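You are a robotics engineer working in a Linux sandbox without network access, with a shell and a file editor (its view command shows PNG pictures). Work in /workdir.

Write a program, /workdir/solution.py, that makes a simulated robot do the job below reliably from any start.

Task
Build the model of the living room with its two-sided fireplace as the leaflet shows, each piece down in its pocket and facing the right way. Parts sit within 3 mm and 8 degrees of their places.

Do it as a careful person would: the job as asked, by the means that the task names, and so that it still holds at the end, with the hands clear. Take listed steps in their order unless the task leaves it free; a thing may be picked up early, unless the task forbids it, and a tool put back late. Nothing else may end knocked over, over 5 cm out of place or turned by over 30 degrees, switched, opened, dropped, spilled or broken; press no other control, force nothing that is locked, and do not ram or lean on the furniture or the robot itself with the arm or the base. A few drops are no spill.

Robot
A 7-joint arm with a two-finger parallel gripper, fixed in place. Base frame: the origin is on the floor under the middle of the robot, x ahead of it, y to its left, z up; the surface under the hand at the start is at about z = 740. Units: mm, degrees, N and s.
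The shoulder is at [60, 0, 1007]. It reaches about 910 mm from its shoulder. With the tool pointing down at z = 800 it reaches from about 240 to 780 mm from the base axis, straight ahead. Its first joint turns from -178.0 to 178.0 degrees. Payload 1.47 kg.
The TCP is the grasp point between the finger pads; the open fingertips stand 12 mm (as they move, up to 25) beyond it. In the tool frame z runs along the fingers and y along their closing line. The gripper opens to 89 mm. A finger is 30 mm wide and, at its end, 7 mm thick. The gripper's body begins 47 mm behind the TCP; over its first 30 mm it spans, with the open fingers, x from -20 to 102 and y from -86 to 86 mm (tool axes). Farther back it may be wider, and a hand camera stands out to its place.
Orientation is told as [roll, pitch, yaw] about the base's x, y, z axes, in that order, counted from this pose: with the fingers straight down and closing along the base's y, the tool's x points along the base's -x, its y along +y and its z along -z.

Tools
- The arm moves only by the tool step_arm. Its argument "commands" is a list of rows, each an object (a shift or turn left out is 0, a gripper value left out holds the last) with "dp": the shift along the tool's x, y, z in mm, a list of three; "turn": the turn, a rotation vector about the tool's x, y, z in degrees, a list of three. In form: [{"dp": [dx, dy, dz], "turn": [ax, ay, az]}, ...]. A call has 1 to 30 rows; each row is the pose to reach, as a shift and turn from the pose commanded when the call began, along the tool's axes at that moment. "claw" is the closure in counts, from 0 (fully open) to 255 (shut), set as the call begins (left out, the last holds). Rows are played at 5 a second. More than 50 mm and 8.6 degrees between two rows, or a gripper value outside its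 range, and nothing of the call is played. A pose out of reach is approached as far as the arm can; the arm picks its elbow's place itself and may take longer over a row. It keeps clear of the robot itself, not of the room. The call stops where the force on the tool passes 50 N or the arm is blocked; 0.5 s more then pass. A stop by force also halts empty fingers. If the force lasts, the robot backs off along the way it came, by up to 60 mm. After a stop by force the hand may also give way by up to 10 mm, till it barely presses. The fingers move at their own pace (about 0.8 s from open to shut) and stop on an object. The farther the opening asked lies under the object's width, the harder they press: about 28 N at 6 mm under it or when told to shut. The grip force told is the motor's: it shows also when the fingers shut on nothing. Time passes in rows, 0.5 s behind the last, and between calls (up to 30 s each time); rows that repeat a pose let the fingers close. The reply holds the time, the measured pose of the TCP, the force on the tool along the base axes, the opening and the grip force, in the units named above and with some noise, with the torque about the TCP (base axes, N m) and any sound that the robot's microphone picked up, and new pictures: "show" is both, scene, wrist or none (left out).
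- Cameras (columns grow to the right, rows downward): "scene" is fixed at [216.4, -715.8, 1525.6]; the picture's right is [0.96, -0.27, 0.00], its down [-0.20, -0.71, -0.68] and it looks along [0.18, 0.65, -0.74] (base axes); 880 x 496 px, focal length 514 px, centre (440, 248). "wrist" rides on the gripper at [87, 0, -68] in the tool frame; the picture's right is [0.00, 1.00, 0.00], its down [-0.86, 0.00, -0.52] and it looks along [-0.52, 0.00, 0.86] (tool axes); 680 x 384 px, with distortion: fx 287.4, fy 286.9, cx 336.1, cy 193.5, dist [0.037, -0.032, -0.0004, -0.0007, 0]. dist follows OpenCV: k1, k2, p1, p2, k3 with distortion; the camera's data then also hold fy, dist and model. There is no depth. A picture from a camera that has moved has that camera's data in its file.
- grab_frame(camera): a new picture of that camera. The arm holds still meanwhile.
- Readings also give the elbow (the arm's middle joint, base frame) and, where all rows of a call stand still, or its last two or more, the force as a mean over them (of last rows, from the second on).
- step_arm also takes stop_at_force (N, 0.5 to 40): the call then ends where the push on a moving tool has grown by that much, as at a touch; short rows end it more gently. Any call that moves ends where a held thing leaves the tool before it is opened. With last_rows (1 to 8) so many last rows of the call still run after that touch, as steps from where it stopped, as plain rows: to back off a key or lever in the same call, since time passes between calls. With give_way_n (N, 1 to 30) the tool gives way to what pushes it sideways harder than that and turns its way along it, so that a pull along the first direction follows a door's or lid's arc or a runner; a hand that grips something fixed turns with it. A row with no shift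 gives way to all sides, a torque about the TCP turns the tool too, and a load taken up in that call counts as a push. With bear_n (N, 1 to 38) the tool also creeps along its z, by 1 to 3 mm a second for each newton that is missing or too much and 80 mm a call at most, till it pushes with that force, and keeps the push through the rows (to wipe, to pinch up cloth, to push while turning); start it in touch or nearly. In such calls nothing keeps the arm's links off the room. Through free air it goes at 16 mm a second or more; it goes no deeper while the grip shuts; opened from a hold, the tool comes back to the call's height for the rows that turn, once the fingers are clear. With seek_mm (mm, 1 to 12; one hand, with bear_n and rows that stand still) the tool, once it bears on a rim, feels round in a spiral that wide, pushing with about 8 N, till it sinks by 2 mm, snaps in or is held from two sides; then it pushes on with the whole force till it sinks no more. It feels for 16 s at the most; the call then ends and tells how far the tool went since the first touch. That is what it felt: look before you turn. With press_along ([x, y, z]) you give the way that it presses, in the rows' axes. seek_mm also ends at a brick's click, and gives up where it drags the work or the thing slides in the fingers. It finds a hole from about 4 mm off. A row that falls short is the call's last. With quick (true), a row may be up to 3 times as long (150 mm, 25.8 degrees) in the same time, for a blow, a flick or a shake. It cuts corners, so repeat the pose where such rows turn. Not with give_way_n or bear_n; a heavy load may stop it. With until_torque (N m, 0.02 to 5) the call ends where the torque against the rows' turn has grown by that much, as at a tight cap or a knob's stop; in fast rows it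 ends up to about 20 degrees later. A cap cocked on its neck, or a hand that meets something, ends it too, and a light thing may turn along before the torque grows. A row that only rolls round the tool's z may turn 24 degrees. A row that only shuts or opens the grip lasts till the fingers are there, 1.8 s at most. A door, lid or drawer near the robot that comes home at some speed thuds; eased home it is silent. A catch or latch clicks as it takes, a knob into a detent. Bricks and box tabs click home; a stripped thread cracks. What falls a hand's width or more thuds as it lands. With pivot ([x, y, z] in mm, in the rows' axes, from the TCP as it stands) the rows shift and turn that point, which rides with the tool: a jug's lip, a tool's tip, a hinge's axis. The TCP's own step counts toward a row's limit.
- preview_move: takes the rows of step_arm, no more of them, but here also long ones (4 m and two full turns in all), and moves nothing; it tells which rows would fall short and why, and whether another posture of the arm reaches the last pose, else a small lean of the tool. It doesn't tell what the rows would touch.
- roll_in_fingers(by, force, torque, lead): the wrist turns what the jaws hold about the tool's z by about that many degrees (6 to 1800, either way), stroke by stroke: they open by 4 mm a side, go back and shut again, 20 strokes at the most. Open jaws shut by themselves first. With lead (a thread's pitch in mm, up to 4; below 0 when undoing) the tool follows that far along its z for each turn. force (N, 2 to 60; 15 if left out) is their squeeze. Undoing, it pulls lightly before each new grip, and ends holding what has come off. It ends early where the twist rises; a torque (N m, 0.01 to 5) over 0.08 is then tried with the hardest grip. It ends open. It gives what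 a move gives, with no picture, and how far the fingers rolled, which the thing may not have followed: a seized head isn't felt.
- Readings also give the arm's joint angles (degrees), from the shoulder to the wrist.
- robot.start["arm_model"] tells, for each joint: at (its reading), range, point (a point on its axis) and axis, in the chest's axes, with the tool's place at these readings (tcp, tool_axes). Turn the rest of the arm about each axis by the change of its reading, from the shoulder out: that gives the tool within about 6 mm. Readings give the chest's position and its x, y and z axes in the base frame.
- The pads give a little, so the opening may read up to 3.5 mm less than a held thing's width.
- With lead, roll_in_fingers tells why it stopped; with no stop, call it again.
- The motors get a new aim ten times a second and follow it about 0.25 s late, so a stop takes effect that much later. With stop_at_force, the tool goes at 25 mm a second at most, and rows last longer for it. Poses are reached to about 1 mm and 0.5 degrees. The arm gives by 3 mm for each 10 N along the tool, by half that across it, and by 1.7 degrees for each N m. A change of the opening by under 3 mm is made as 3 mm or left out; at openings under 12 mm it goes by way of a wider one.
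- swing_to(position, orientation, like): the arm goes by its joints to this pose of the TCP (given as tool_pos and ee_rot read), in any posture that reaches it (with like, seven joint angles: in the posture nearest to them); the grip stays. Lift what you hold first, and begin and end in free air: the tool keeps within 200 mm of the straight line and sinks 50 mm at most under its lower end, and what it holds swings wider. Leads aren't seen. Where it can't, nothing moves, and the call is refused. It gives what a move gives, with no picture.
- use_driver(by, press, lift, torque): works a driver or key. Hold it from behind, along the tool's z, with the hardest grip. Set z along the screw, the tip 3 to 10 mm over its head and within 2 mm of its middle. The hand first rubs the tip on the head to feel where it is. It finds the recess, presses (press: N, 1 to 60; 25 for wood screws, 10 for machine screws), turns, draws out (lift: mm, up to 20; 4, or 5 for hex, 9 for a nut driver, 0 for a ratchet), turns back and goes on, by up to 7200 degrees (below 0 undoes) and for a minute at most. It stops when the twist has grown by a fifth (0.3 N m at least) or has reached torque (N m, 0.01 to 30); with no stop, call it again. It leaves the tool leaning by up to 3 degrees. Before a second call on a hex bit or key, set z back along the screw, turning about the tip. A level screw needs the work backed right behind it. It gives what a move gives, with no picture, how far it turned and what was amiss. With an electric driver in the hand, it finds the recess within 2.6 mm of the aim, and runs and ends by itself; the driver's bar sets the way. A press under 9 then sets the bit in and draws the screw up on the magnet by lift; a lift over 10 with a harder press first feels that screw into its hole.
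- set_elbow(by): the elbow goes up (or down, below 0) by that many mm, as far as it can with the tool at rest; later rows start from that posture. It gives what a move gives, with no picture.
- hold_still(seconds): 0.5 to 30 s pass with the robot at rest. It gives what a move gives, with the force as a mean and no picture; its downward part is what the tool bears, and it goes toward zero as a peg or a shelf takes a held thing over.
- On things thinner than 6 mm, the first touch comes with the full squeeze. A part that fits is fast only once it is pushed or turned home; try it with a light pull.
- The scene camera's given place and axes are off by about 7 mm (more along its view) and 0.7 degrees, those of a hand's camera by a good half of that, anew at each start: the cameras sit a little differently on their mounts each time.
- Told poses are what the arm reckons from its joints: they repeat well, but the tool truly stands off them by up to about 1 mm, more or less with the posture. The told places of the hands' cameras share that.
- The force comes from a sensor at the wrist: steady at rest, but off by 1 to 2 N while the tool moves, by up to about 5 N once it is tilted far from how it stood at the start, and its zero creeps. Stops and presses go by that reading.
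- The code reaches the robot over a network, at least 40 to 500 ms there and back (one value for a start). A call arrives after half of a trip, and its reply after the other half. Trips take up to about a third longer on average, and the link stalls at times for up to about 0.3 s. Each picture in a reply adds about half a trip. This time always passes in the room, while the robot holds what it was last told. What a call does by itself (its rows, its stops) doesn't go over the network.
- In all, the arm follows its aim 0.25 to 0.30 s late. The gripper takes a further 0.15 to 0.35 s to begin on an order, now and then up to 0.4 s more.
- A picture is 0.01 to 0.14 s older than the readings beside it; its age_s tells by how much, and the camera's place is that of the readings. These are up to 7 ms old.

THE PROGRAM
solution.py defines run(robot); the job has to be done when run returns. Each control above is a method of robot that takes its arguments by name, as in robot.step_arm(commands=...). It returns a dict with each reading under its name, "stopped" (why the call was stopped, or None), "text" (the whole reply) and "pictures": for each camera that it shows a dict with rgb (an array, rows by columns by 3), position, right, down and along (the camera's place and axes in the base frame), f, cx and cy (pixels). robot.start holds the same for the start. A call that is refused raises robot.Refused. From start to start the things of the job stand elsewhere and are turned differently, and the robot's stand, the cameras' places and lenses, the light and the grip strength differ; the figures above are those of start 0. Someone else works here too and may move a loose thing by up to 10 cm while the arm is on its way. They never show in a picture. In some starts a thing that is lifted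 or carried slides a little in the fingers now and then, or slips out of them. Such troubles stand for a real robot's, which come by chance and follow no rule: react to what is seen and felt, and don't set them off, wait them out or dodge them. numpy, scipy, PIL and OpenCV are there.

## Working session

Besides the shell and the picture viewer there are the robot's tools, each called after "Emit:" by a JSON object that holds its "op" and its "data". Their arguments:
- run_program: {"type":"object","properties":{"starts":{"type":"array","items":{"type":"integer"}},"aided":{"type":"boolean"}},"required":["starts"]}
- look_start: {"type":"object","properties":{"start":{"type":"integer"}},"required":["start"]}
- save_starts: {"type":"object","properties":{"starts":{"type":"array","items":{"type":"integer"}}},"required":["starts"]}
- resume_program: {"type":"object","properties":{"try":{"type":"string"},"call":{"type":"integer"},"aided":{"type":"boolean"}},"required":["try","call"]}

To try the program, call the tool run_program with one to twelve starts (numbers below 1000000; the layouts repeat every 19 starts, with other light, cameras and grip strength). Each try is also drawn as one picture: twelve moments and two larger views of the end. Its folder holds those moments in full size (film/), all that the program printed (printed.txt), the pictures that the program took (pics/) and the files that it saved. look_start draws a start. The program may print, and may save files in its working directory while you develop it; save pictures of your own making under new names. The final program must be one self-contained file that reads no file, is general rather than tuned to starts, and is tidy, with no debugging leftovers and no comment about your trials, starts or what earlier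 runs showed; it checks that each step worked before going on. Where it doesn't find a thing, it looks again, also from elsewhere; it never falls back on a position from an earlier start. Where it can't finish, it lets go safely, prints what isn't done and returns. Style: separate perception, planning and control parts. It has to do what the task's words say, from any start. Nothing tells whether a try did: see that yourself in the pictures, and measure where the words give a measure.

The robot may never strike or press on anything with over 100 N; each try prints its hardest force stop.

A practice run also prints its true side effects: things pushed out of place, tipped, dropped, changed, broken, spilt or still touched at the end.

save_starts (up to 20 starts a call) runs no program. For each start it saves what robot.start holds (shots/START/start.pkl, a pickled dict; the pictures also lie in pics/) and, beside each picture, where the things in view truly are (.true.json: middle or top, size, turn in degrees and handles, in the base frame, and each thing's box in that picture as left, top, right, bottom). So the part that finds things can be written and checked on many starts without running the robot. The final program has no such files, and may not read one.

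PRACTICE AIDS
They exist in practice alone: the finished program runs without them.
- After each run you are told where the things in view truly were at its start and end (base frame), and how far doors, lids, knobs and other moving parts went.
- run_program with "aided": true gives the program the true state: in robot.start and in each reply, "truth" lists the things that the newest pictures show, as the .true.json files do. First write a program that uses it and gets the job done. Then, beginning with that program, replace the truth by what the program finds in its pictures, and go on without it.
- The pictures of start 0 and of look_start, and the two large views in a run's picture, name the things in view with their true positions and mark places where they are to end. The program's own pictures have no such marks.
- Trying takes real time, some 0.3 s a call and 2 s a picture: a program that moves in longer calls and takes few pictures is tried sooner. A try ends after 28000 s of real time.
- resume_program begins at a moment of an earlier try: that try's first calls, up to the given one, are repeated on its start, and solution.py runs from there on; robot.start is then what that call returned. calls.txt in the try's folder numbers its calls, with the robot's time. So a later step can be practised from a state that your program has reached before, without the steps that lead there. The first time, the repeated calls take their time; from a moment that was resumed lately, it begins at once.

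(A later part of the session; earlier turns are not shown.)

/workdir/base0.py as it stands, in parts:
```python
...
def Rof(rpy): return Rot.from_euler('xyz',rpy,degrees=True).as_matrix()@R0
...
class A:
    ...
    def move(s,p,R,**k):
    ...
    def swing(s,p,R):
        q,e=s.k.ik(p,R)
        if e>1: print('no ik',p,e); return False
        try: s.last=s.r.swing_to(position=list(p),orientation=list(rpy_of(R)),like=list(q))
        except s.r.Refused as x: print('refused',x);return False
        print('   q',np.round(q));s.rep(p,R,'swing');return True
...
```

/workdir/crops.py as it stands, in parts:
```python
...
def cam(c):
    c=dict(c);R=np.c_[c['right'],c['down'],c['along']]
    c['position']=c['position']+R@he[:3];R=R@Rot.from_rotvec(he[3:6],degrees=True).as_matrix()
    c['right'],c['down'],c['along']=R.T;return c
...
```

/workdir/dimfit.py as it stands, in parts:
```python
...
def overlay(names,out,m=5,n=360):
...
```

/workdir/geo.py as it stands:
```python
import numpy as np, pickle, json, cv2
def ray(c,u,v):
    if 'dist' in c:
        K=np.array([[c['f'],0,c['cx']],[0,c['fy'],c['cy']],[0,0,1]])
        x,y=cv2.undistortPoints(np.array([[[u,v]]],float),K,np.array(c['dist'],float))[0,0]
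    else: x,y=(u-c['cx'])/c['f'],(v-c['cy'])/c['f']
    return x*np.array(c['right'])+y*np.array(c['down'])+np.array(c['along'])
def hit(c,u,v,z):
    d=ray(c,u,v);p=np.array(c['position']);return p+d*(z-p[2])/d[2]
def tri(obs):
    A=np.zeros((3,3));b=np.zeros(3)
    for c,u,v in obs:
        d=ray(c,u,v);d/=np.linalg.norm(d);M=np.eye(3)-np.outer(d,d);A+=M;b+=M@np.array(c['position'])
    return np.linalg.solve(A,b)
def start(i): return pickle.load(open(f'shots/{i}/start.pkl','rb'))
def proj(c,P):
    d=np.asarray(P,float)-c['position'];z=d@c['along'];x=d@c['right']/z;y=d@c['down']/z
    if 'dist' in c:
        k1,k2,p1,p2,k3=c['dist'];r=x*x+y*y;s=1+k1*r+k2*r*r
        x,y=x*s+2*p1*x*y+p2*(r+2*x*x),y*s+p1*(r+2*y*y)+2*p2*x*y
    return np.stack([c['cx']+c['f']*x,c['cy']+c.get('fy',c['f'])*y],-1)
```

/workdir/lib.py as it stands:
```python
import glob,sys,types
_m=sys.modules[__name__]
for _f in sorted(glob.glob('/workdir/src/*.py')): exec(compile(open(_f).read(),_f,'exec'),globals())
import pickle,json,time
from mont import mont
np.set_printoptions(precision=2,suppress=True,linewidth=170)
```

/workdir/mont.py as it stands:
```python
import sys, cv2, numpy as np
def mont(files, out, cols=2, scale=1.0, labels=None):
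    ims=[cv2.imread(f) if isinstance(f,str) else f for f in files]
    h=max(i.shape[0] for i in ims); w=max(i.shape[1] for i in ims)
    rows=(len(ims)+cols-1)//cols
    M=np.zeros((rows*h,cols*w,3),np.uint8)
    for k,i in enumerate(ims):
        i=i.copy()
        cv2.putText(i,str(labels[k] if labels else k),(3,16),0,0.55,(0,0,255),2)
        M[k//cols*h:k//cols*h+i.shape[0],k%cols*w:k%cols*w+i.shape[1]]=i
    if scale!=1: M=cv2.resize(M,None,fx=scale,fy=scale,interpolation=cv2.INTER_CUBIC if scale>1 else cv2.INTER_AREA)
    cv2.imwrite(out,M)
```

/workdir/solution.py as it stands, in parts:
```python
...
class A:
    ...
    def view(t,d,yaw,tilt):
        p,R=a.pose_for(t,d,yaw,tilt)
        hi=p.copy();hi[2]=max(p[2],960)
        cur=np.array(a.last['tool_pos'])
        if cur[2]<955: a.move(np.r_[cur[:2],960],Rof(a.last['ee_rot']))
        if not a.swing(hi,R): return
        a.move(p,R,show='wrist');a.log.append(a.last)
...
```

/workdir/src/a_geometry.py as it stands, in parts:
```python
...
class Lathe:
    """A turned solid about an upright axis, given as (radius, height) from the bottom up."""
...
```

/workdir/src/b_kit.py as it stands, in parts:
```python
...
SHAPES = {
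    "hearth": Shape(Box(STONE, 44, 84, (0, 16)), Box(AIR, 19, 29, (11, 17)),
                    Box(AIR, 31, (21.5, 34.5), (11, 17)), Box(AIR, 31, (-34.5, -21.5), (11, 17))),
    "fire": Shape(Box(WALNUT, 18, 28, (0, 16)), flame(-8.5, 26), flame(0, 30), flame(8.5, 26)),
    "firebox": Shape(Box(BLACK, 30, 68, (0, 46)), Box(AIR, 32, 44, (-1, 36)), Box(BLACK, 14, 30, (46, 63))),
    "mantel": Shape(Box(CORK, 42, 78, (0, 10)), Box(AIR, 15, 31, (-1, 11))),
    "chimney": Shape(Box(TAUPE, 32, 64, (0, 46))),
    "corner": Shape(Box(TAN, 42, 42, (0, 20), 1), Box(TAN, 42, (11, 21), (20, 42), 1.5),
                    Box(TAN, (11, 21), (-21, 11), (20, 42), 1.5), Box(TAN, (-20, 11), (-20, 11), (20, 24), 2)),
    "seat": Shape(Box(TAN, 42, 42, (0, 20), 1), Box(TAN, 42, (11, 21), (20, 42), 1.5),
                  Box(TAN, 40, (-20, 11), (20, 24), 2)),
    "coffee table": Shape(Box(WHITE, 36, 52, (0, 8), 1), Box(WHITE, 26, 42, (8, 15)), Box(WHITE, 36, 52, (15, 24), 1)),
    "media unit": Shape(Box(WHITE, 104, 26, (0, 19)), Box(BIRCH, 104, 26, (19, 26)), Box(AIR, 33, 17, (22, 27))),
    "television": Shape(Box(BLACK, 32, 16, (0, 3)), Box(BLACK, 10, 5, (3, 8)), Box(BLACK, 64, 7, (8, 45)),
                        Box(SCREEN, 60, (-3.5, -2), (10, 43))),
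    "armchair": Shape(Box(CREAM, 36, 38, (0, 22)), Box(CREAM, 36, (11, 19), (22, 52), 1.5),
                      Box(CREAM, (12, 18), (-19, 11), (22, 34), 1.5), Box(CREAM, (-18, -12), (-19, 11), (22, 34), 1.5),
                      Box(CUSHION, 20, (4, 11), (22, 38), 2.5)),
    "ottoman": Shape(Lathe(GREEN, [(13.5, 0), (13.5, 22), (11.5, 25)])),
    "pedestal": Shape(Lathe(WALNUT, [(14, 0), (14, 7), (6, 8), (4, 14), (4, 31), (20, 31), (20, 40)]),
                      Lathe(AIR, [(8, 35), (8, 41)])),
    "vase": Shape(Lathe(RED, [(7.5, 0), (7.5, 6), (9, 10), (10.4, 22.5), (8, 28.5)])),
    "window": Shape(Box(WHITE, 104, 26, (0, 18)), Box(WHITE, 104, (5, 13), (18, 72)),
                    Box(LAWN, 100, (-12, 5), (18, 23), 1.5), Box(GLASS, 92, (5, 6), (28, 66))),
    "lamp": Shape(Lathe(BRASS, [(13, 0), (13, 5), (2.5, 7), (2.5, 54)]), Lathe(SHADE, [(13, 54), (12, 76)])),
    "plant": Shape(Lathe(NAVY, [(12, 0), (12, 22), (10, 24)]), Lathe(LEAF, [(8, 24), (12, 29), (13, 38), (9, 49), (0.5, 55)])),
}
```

View /workdir/v/a.png

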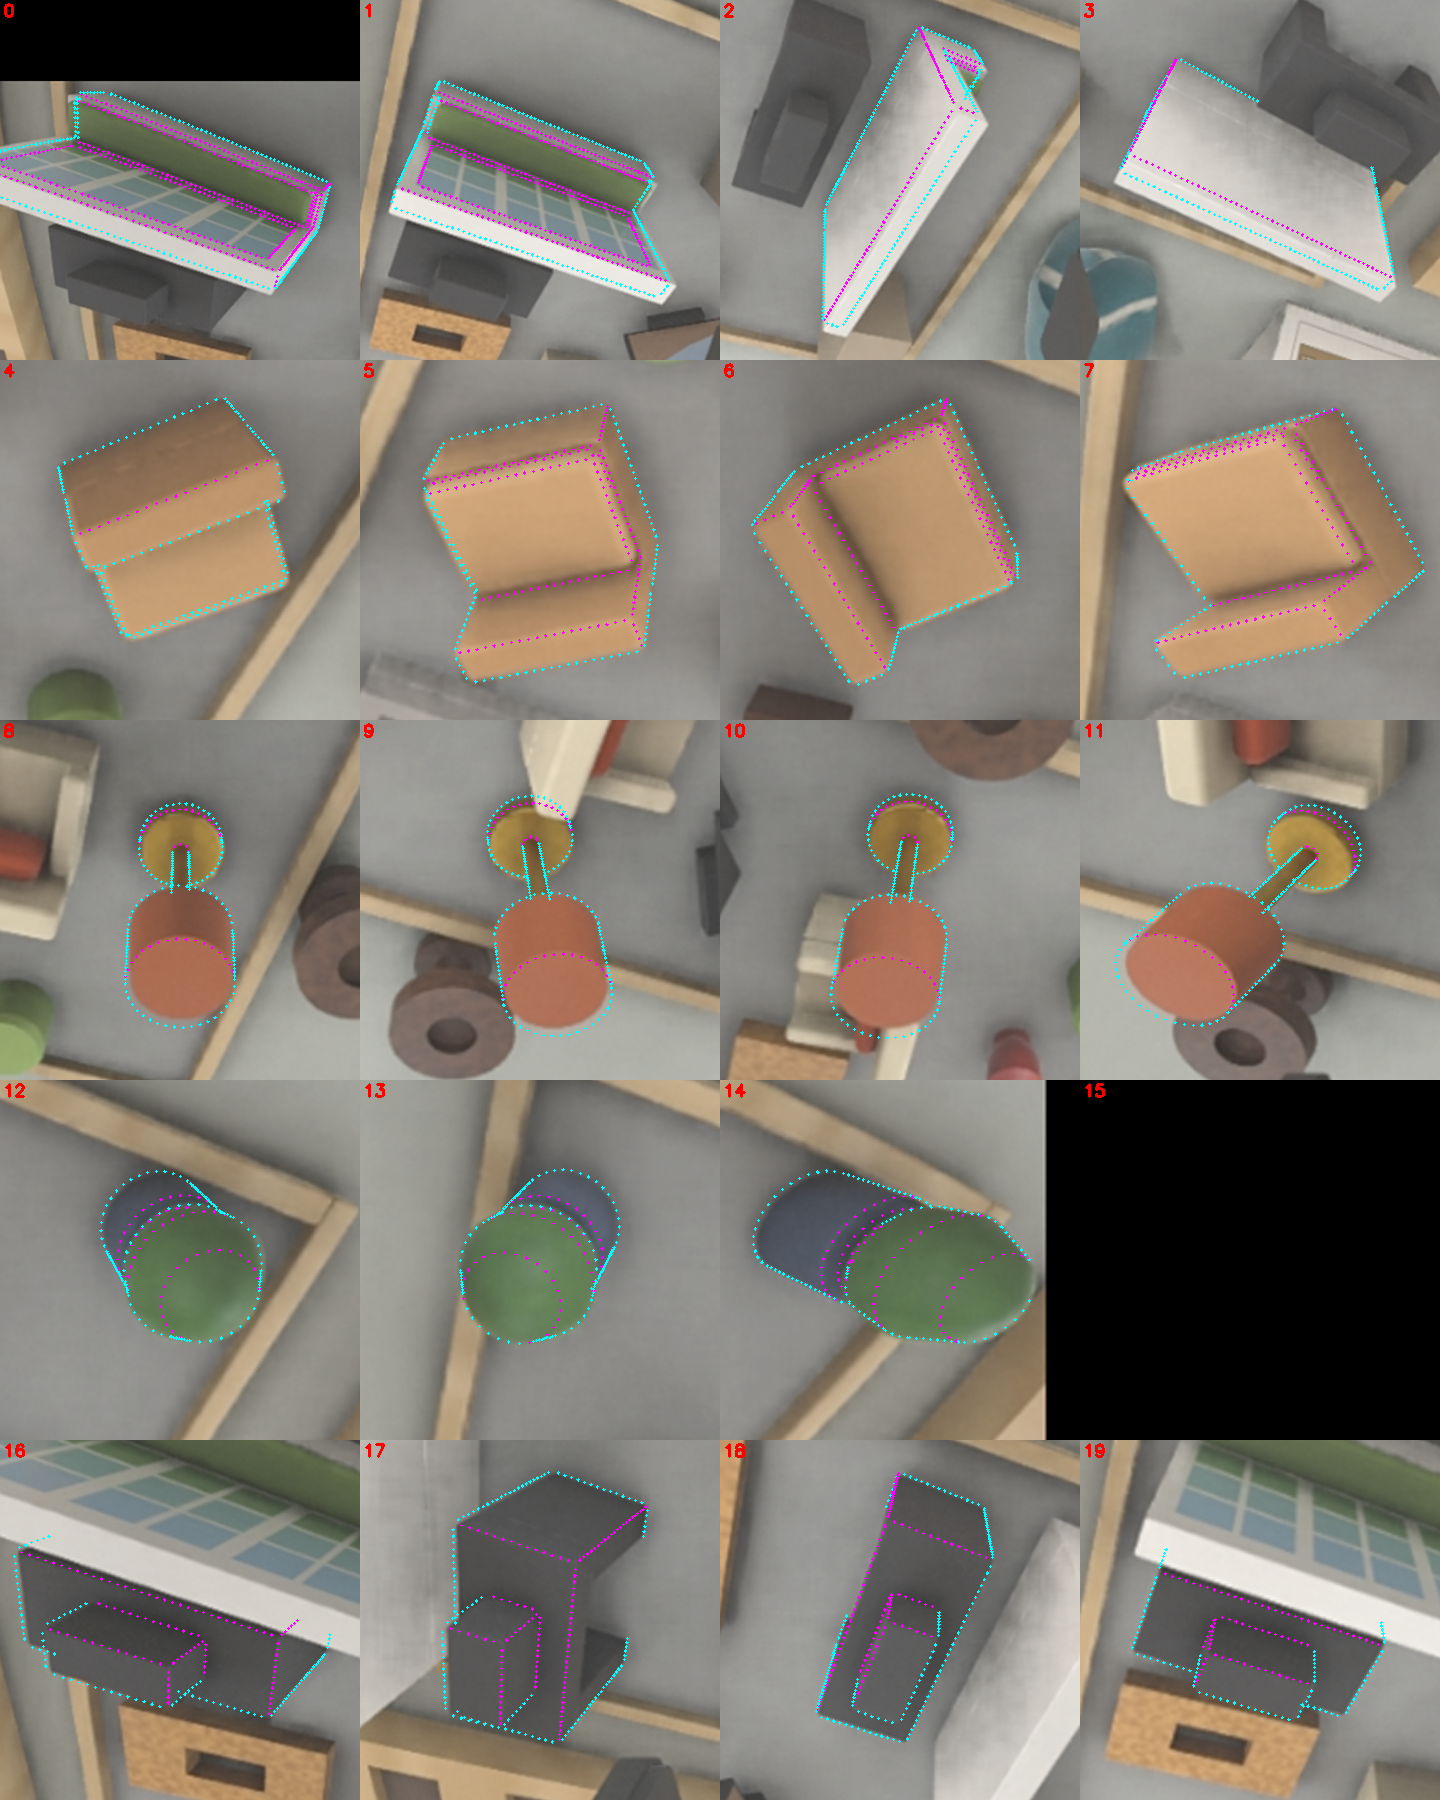

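```bash
cd /workdir; python3 - <<'E'
s=open('src/b_kit.py').read()
rep=[('(11, 17))','(11, 16))'),('Box(AIR, 32, 44, (-1, 36))','Box(AIR, 30, 44, (0, 36))'),('Box(AIR, 15, 31, (-1, 11))','Box(AIR, 15, 31, (0, 10))'),
('33, 17, (22, 27)','35, 17, (22, 26)'),('(8, 35), (8, 41)','(8, 35), (8, 40)'),('Box(BLACK, 32, 16, (0, 3))','Box(BLACK, 34, 16, (0, 3))'),
('Box(WHITE, 104, (5, 13), (18, 72))','Box(WHITE, 104, (4, 13), (18, 76))'),('Box(LAWN, 100, (-12, 5), (18, 23), 1.5), Box(GLASS, 92, (5, 6), (28, 66))','Box(LAWN, 102, (-12.5, 4), (18, 24), 1.5), Box(GLASS, 94, (4, 5), (31, 70))'),
('[(13, 0), (13, 5), (2.5, 7), (2.5, 54)]), Lathe(SHADE, [(13, 54), (12, 76)]','[(13, 0), (13, 7), (2.7, 8), (2.7, 54)]), Lathe(SHADE, [(13, 54), (11.4, 74)]'),
('[(12, 0), (12, 22), (10, 24)]), Lathe(LEAF, [(8, 24), (12, 29), (13, 38), (9, 49), (0.5, 55)]','[(12, 0), (12, 23), (10, 24)]), Lathe(LEAF, [(8.5, 24), (12, 28.5), (13.3, 37), (9, 48.5), (0.5, 55)]'),
('(13.5, 22), (11.5, 25)','(13.5, 21.5), (11.8, 24.5)'),('(-20, 11), (-20, 11), (20, 24)','(-20.8, 11), (-20.8, 11), (20, 24)'),('Box(TAN, 40, (-20, 11)','Box(TAN, 41.6, (-20.8, 11)'),
('Box(CREAM, 36, (11, 19), (22, 52), 1.5)','Box(CREAM, 36, (10, 19), (22, 52), 1.5)'),('(-19, 11), (22, 34)','(-19, 10), (22, 34)'),('Box(CUSHION, 20, (4, 11), (22, 38), 2.5)','Box(CUSHION, 21, (3, 10), (22, 39.5), 2.5)'),
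]
for a,b in rep:
    assert a in s,a
    s=s.replace(a,b)
open('src/b_kit.py','w').write(s)
E
python3 dimfit.py >/dev/null; python3 dimfit.py hearth firebox mantel 'media unit' television pedestal window lamp plant ottoman armchair vase;python3 -c "
from dimfit import *
overlay(['hearth','firebox','pedestal','window','lamp','mantel'],'v/a.png',5,300)"
```

```text
hearth 15 [451.71 311.34 745.     2.27] res 0.18
     x22s:-0.1 y42s:-0.1 z0:+0.6 z16:-0.3 x9.5s:+0.1 y14.5s:+0.1 z11:+0.8 x15.5s:+0.2 y21.5:-0.1 y34.5:+0.0 y-34.5:-0.1 y-21.5:+0.1
firebox 14 [ 500.06 -229.48  745.     -1.71] res 0.27
     x15s:-0.2 y34s:-0.3 z0:+0.3 z46:-0.5 y22s:+0.3 z36:+0.3 x7s:-0.4 y15s:-0.2 z63:-0.3
mantel 14 [ 420.17 -233.46  745.      2.35] res 0.15
     x21s:-0.1 y39s:-0.1 z0:+0.3 z10:-0.3 x7.5s:+0.0 y15.5s:-0.0
media unit 8 [511.37 391.56 745.   -97.47] res 0.23
     x52s:-0.2 y13s:+0.0 z0:+0.8 z19:-0.2 z26:-0.2 x17.5s:-0.9 y8.5s:+0.1
television 15 [ 475.4  -365.01  745.    124.53] res 0.31
     x17s:-0.0 y8s:+0.2 z3:-0.8 y2.5s:-0.6 z8:-0.6 x32s:-0.3 y3.5s:-0.0 z45:-0.4 x30s:-0.4 y-3.5:+0.1 z10:-0.7 z43:-0.1
pedestal 10 [ 404.81 -428.98  740.      0.  ] res 0.25
     r(14,0):-0.3 h(14,0):+0.5 r(14,7):-0.2 h(14,7):-0.2 r(4,14):+0.3 r(20,31):-0.1 h(20,31):+0.1 r(20,40):-0.1 h(20,40):-0.0 r(8,35):+0.8 r(8,40):-0.2 h(8,40):+0.1
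window 11 [ 549.43 -243.32  745.     88.11] res 0.26
     x52s:-0.1 y13s:-0.3 z0:+0.4 y4:-0.8 y13:+0.1 z76:-0.0 x51s:+0.9 y-12.5:-0.2 z24:+0.4 x47s:-0.1 z31:+1.7 z70:-0.4
lamp 13 [ 408.48 -370.53  745.      0.  ] res 0.29
     r(13,0):-0.7 h(13,0):+0.0 r(13,7):-0.3 h(13,7):+0.1 r(2.7,8):+0.0 r(2.7,54):+0.1 r(13,54):-0.1 h(13,54):+0.0 r(11.4,74):+0.1 h(11.4,74):-0.0
plant 7 [554.44 282.97 745.     0.  ] res 0.26
     r(12,0):-0.1 h(12,0):+0.9 r(12,23):-0.1 h(12,23):-0.3 r(10,24):+0.1 r(8.5,24):+0.1 h(8.5,24):-0.0 r(12,28.5):-0.1 h(12,28.5):-0.4 r(13.3,37):-0.1 h(13.3,37):+0.3 r(9,48.5):+0.4 h(9,48.5):-0.4
ottoman 10 [292.   285.53 745.     0.  ] res 0.17
     r(13.5,0):-0.1 h(13.5,0):+0.7 r(13.5,21.5):+0.0 h(13.5,21.5):-0.9 r(11.8,24.5):+0.2 h(11.8,24.5):-0.5
armchair 13 [369.16 435.73 745.    95.52] res 0.38
     x18s:-0.1 y19s:-0.2 z0:+0.6 z22:+1.7 y10:-0.0 y19:+0.2 z52:-0.4 x12:-0.2 x18:+0.3 y-19:+0.2 z34:-0.6 x-18:-0.4 x-12:+0.2 x10.5s:-0.0 y3:-0.2 z39.5:+0.4
vase 12 [ 343.69 -295.25  745.      0.  ] res 0.25
     r(7.5,0):-0.4 h(7.5,0):+0.3 r(7.5,6):+0.0 r(9,10):-0.0 r(10.4,22.5):-0.0 h(10.4,22.5):+0.2 r(8,28.5):-0.0 h(8,28.5):+0.4
```

View /workdir/v/a.png

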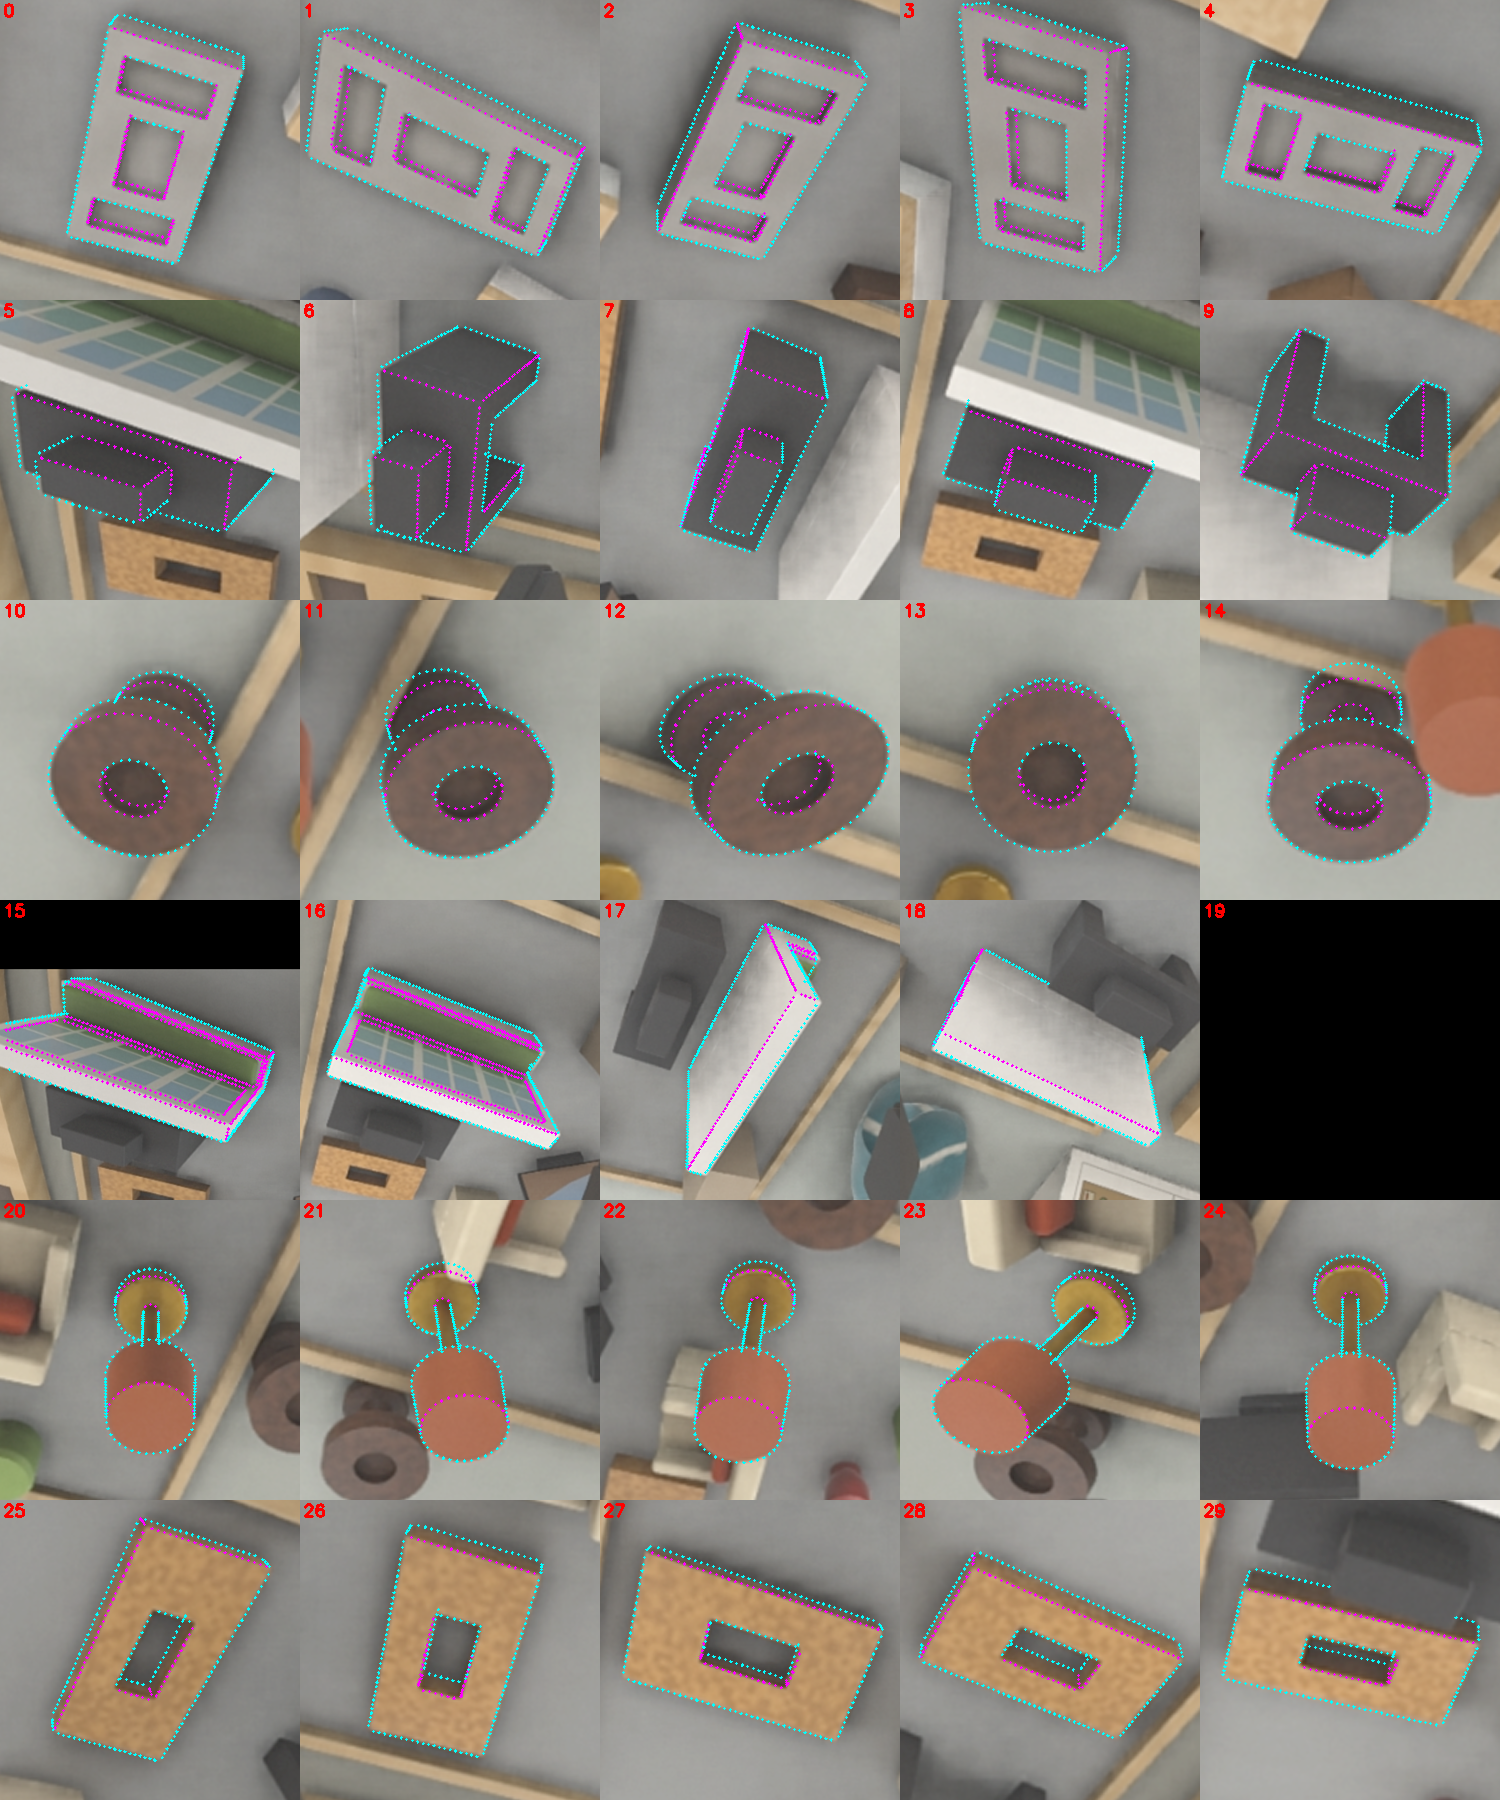

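```bash
cd /workdir; python3 - <<'E'
s=open('src/b_kit.py').read()
rep=[('35, 17, (22, 26)','33, 17, (22, 26)'),('Box(BLACK, 34, 16, (0, 3))','Box(BLACK, 33, 16, (0, 3))'),('Box(WHITE, 104, (4, 13), (18, 76))','Box(WHITE, 104, (3, 13), (18, 76))'),
('Box(LAWN, 102, (-12.5, 4), (18, 24), 1.5), Box(GLASS, 94, (4, 5), (31, 70))','Box(LAWN, 103, (-12.7, 3), (18, 24), 1.5), Box(GLASS, 94, (3, 4), (32, 70))'),('[(13, 0), (13, 7), (2.7, 8)','[(12.7, 0), (12.7, 7), (2.7, 8)'),('(13.5, 21.5), (11.8, 24.5)','(13.5, 21), (12, 24.2)'),('(0, 22)), Box(CREAM, 36, (10, 19), (22, 52)','(0, 23)), Box(CREAM, 36, (10, 19), (23, 52)'),('(22, 34)','(23, 34)'),('(22, 39.5)','(23, 40)')]
for a,b in rep:
    assert a in s,a
    s=s.replace(a,b)
open('src/b_kit.py','w').write(s)
E
cat base0.py > solution.py; cat >> solution.py <<'E'
def run(robot):
    a=A(robot);s=robot.start['pictures']['scene']
    p=s['position']+430*s['along']+70*s['down']
    a.move([420,-100,1100],Rof([0,0,20]))
    for x in (s['right'],-s['along']):
        z=s['down'];R=np.c_[x,np.cross(z,x),z]
        if not a.swing(p,R): continue
        for claw in (0,128,255):
            a.last=robot.step_arm(commands=[{}]*6,claw=claw,show='scene');a.log.append(a.last);print(claw,a.last['gripper_width'],a.last['grip_force'])
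    a.swing(np.array([450,-100,1100.]),Rof([0,0,40]))
    a.swing(np.array([600,-330,1100.]),Rof([0,-50,20]))
    for claw in (0,30,60,90,120,150,180,210,230,255):
        a.last=robot.step_arm(commands=[{}]*5,claw=claw,show='wrist');a.log.append(a.last);print(claw,a.last['gripper_width'],a.last['grip_force'])
    pickle.dump(a.log,open('log.pkl','wb'))
E
```

```text
(no output)
```

Emit:
{"op": "run_program", "data": {"starts": [0]}}

```text
start 0: the program crashed; ended at 3 s after 1 calls; force stops 0; side effects: none; picture: runs/005_start0/film.png
truly, at the start (base frame, mm): model hearth middle [452.0, 311.0, 753.0], turned 2.0 degrees; model log fire middle [369.0, 361.0, 760.0], turned -86.0 degrees; model firebox middle [500.0, -229.0, 776.0], turned -2.0 degrees; model mantel middle [420.0, -233.0, 750.0], turned 2.0 degrees; model chimney middle [578.0, -357.0, 768.0], turned 4.0 degrees; model sofa corner middle [291.0, 436.0, 766.0], turned -87.0 degrees; model sofa seat middle [289.0, 361.0, 766.0], turned -93.0 degrees; model sofa seat middle [358.0, 289.0, 766.0], turned 134.0 degrees; model coffee table middle [423.0, 443.0, 757.0], turned -174.0 degrees; model media unit middle [511.0, 392.0, 758.0], turned -97.0 degrees; model television middle [475.0, -365.0, 767.0], turned 125.0 degrees; model ottoman middle [292.0, 286.0, 758.0], turned -90.0 degrees; model ottoman middle [325.0, -336.0, 758.0], turned -115.0 degrees; model armchair middle [369.0, 436.0, 771.0], turned -85.0 degrees; model armchair middle [409.0, -321.0, 771.0], turned -83.0 degrees; model pedestal table middle [405.0, -429.0, 760.0], turned -32.0 degrees
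truly, at the end (base frame, mm): model hearth middle [452.0, 311.0, 753.0], turned 2.0 degrees; model log fire middle [369.0, 361.0, 760.0], turned -86.0 degrees; model firebox middle [500.0, -229.0, 776.0], turned -2.0 degrees; model mantel middle [420.0, -233.0, 750.0], turned 2.0 degrees; model chimney middle [578.0, -357.0, 768.0], turned 4.0 degrees; model sofa corner middle [291.0, 436.0, 766.0], turned -87.0 degrees; model sofa seat middle [289.0, 361.0, 766.0], turned -93.0 degrees; model sofa seat middle [358.0, 289.0, 766.0], turned 134.0 degrees; model coffee table middle [423.0, 443.0, 757.0], turned -174.0 degrees; model media unit middle [511.0, 392.0, 758.0], turned -97.0 degrees; model television middle [475.0, -365.0, 767.0], turned 125.0 degrees; model ottoman middle [292.0, 286.0, 758.0], turned -90.0 degrees; model ottoman middle [325.0, -336.0, 758.0], turned -115.0 degrees; model armchair middle [369.0, 436.0, 771.0], turned -85.0 degrees; model armchair middle [409.0, -321.0, 771.0], turned -83.0 degrees; model pedestal table middle [405.0, -429.0, 760.0], turned -32.0 degrees
Traceback (most recent call last):
  File "solution.py", line 57, in run
    a.move([420,-100,1100],Rof([0,0,20]))
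    ~~~~~~^^^^^^^^^^^^^^^^^^^^^^^^^^^^^^^
  File "solution.py", line 39, in move
    s.rep(p,R,'step')
    ~~~~~^^^^^^^^^^^^
  File "solution.py", line 42, in rep
    print(w,np.round(p,1),np.round(rpy_of(R),1),'->',np.round(s.last['tool_pos']-p,1),s.last['ee_rot'],s.last['stopped'],s.last['time_s'],s.last['joint angles'],'fk',np.round(s.k.fk(np.array(s.last['joint angles']))[0]-s.last['tool_pos'],1))
                                                              ~~~~~~~~~~~~~~~~~~^~
TypeError: unsupported operand type(s) for -: 'list' and 'list'
```

```bash
cd /workdir; sed -i "s/np.round(s.last\['tool_pos'\]-p,1)/np.round(np.array(s.last['tool_pos'])-p,1)/" base0.py solution.py
```

```text
(no output)
```

Emit:
{"op": "run_program", "data": {"starts": [0]}}

```text
start 0: the program ran to its end; ended at 61 s after 21 calls; force stops 0; side effects: none; picture: runs/006_start0/film.png
truly, at the start (base frame, mm): model hearth middle [452.0, 311.0, 753.0], turned 2.0 degrees; model log fire middle [369.0, 361.0, 760.0], turned -86.0 degrees; model firebox middle [500.0, -229.0, 776.0], turned -2.0 degrees; model mantel middle [420.0, -233.0, 750.0], turned 2.0 degrees; model chimney middle [578.0, -357.0, 768.0], turned 4.0 degrees; model sofa corner middle [291.0, 436.0, 766.0], turned -87.0 degrees; model sofa seat middle [289.0, 361.0, 766.0], turned -93.0 degrees; model sofa seat middle [358.0, 289.0, 766.0], turned 134.0 degrees; model coffee table middle [423.0, 443.0, 757.0], turned -174.0 degrees; model media unit middle [511.0, 392.0, 758.0], turned -97.0 degrees; model television middle [475.0, -365.0, 767.0], turned 125.0 degrees; model ottoman middle [292.0, 286.0, 758.0], turned -90.0 degrees; model ottoman middle [325.0, -336.0, 758.0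], turned -115.0 degrees; model armchair middle [369.0, 436.0, 771.0], turned -85.0 degrees; model armchair middle [409.0, -321.0, 771.0], turned -83.0 degrees; model pedestal table middle [405.0, -429.0, 760.0], turned -32.0 degrees
truly, at the end (base frame, mm): model log fire middle [369.0, 361.0, 760.0], turned -86.0 degrees; model firebox middle [500.0, -229.0, 776.0], turned -2.0 degrees; model mantel middle [420.0, -233.0, 750.0], turned 2.0 degrees; model chimney middle [578.0, -357.0, 768.0], turned 4.0 degrees; model sofa corner middle [291.0, 436.0, 766.0], turned -87.0 degrees; model sofa seat middle [289.0, 361.0, 766.0], turned -93.0 degrees; model sofa seat middle [358.0, 289.0, 766.0], turned 134.0 degrees; model media unit middle [511.0, 392.0, 758.0], turned -97.0 degrees; model television middle [475.0, -365.0, 767.0], turned 125.0 degrees; model ottoman middle [292.0, 286.0, 758.0], turned -90.0 degrees; model ottoman middle [325.0, -336.0, 758.0], turned -115.0 degrees; model armchair middle [369.0, 436.0, 771.0], turned -85.0 degrees; model armchair middle [409.0, -321.0, 771.0], turned -83.0 degrees; model pedestal table middle [405.0, -429.0, 760.0], turned -32.0 degrees; model vase middle [344.0, -295.0, 759.0], turned -89.0 degrees; model floor lamp middle [409.0, -370.0, 782.0], turned -92.0 degrees
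step [ 420 -100 1100] [ 0.  0. 20.] -> [ 0.  -0.5  0.2] [0.0, 0.0, 20.0] None 2.8 [74.0, -53.4, -52.2, 111.4, -40.8, 103.9, -175.3] fk [-0.2  0.3  0.1]
   q [-53. -12.   0. 113. -45.  55. -18.]
swing [ 281.  -484.8 1161.9] [ 47.3  -0.  164.4] -> [-0.2 -0.5 -0. ] [47.3, -0.1, 164.1] None 7.1 [-52.5, -11.5, -0.7, 113.1, -45.6, 55.2, -18.2] fk [-0.  -0.2 -0.4]
0 88.8 0.0
128 44.0 0.1
255 0.0 23.1
   q [-53. -12.   0. 113. -45.  55.  72.]
swing [ 281.  -484.8 1161.9] [ 0.  47.3 74.4] -> [0.4 0.3 0.3] [0.1, 47.3, 74.5] None 18.8 [-52.7, -11.8, -0.5, 113.3, -45.5, 55.0, 71.6] fk [-0.5  0.   0.5]
0 88.8 0.1
128 44.4 0.0
255 0.0 23.0
   q [-14. -14.  -0. 110.  -0.  84. 126.]
swing [ 450. -100. 1100.] [ 0.  0. 40.] -> [-0.2  0.2  0.1] [0.0, 0.2, 39.8] None 31.0 [-15.0, -14.3, 0.6, 110.0, 0.0, 84.4, 125.8] fk [ 0.2 -0.2  0.2]
   q [-44.  13.   0.  94.  53.  59.  93.]
swing [ 600. -330. 1100.] [  0. -50.  20.] -> [-0.4 -0.1 -0.7] [0.2, -49.8, 20.0] None 33.2 [-41.8, 12.7, -2.8, 94.2, 53.6, 60.1, 92.8] fk [-0.2 -0.4  0.6]
0 88.8 0.1
30 78.8 0.1
60 68.0 0.1
90 58.0 0.1
120 46.8 0.1
150 36.8 0.0
180 26.0 0.0
210 16.0 0.1
230 8.0 0.0
255 0.0 22.3
```

```bash
cd /workdir; cat > t.py <<'E'
from lib import *
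from geo import proj
from base0 import Rof
from crops import cam
L=pickle.load(open('runs/006_start0/log.pkl','rb'))
out=[]
for k in (0,3,4,5):
    l=L[k];c=l['pictures']['scene'];R=Rof(l['ee_rot']);p=np.array(l['tool_pos']);ax=0 if k<3 else 1
    U,V=np.meshgrid(np.arange(-110,130,.5),np.arange(-230,50,.5))
    uv=proj(c,p+U[...,None]*R[:,ax]+V[...,None]*R[:,2]).astype(np.float32)
    im=cv2.remap(c['rgb'][:,:,::-1],uv[...,0],uv[...,1],cv2.INTER_CUBIC);im=(255*(im/255.)**.7).astype(np.uint8)
    for u in range(-100,130,20): im[::6,(u+110)*2]=(0,0,255);cv2.putText(im,str(u),((u+110)*2-10,552),0,.35,(255,0,0))
    for v in range(-220,50,20): im[(v+230)*2,::6]=(0,0,255);cv2.putText(im,str(v),(0,(v+230)*2),0,.35,(255,0,0))
    out.append(im)
mont(out,'v/a.png',4)
mont([(255*(L[k]['pictures']['wrist']['rgb'][:,:,::-1]/255.)**.6).astype(np.uint8) for k in (6,8,10,12,14,15)],'v/b.png',3,.9)
c=cam(L[6]['pictures']['wrist']);R=Rof(L[6]['ee_rot']);print(R.T@(c['position']-L[6]['tool_pos']))
E
python3 t.py
```

```text
[ 81.05  -2.01 -59.94]
```

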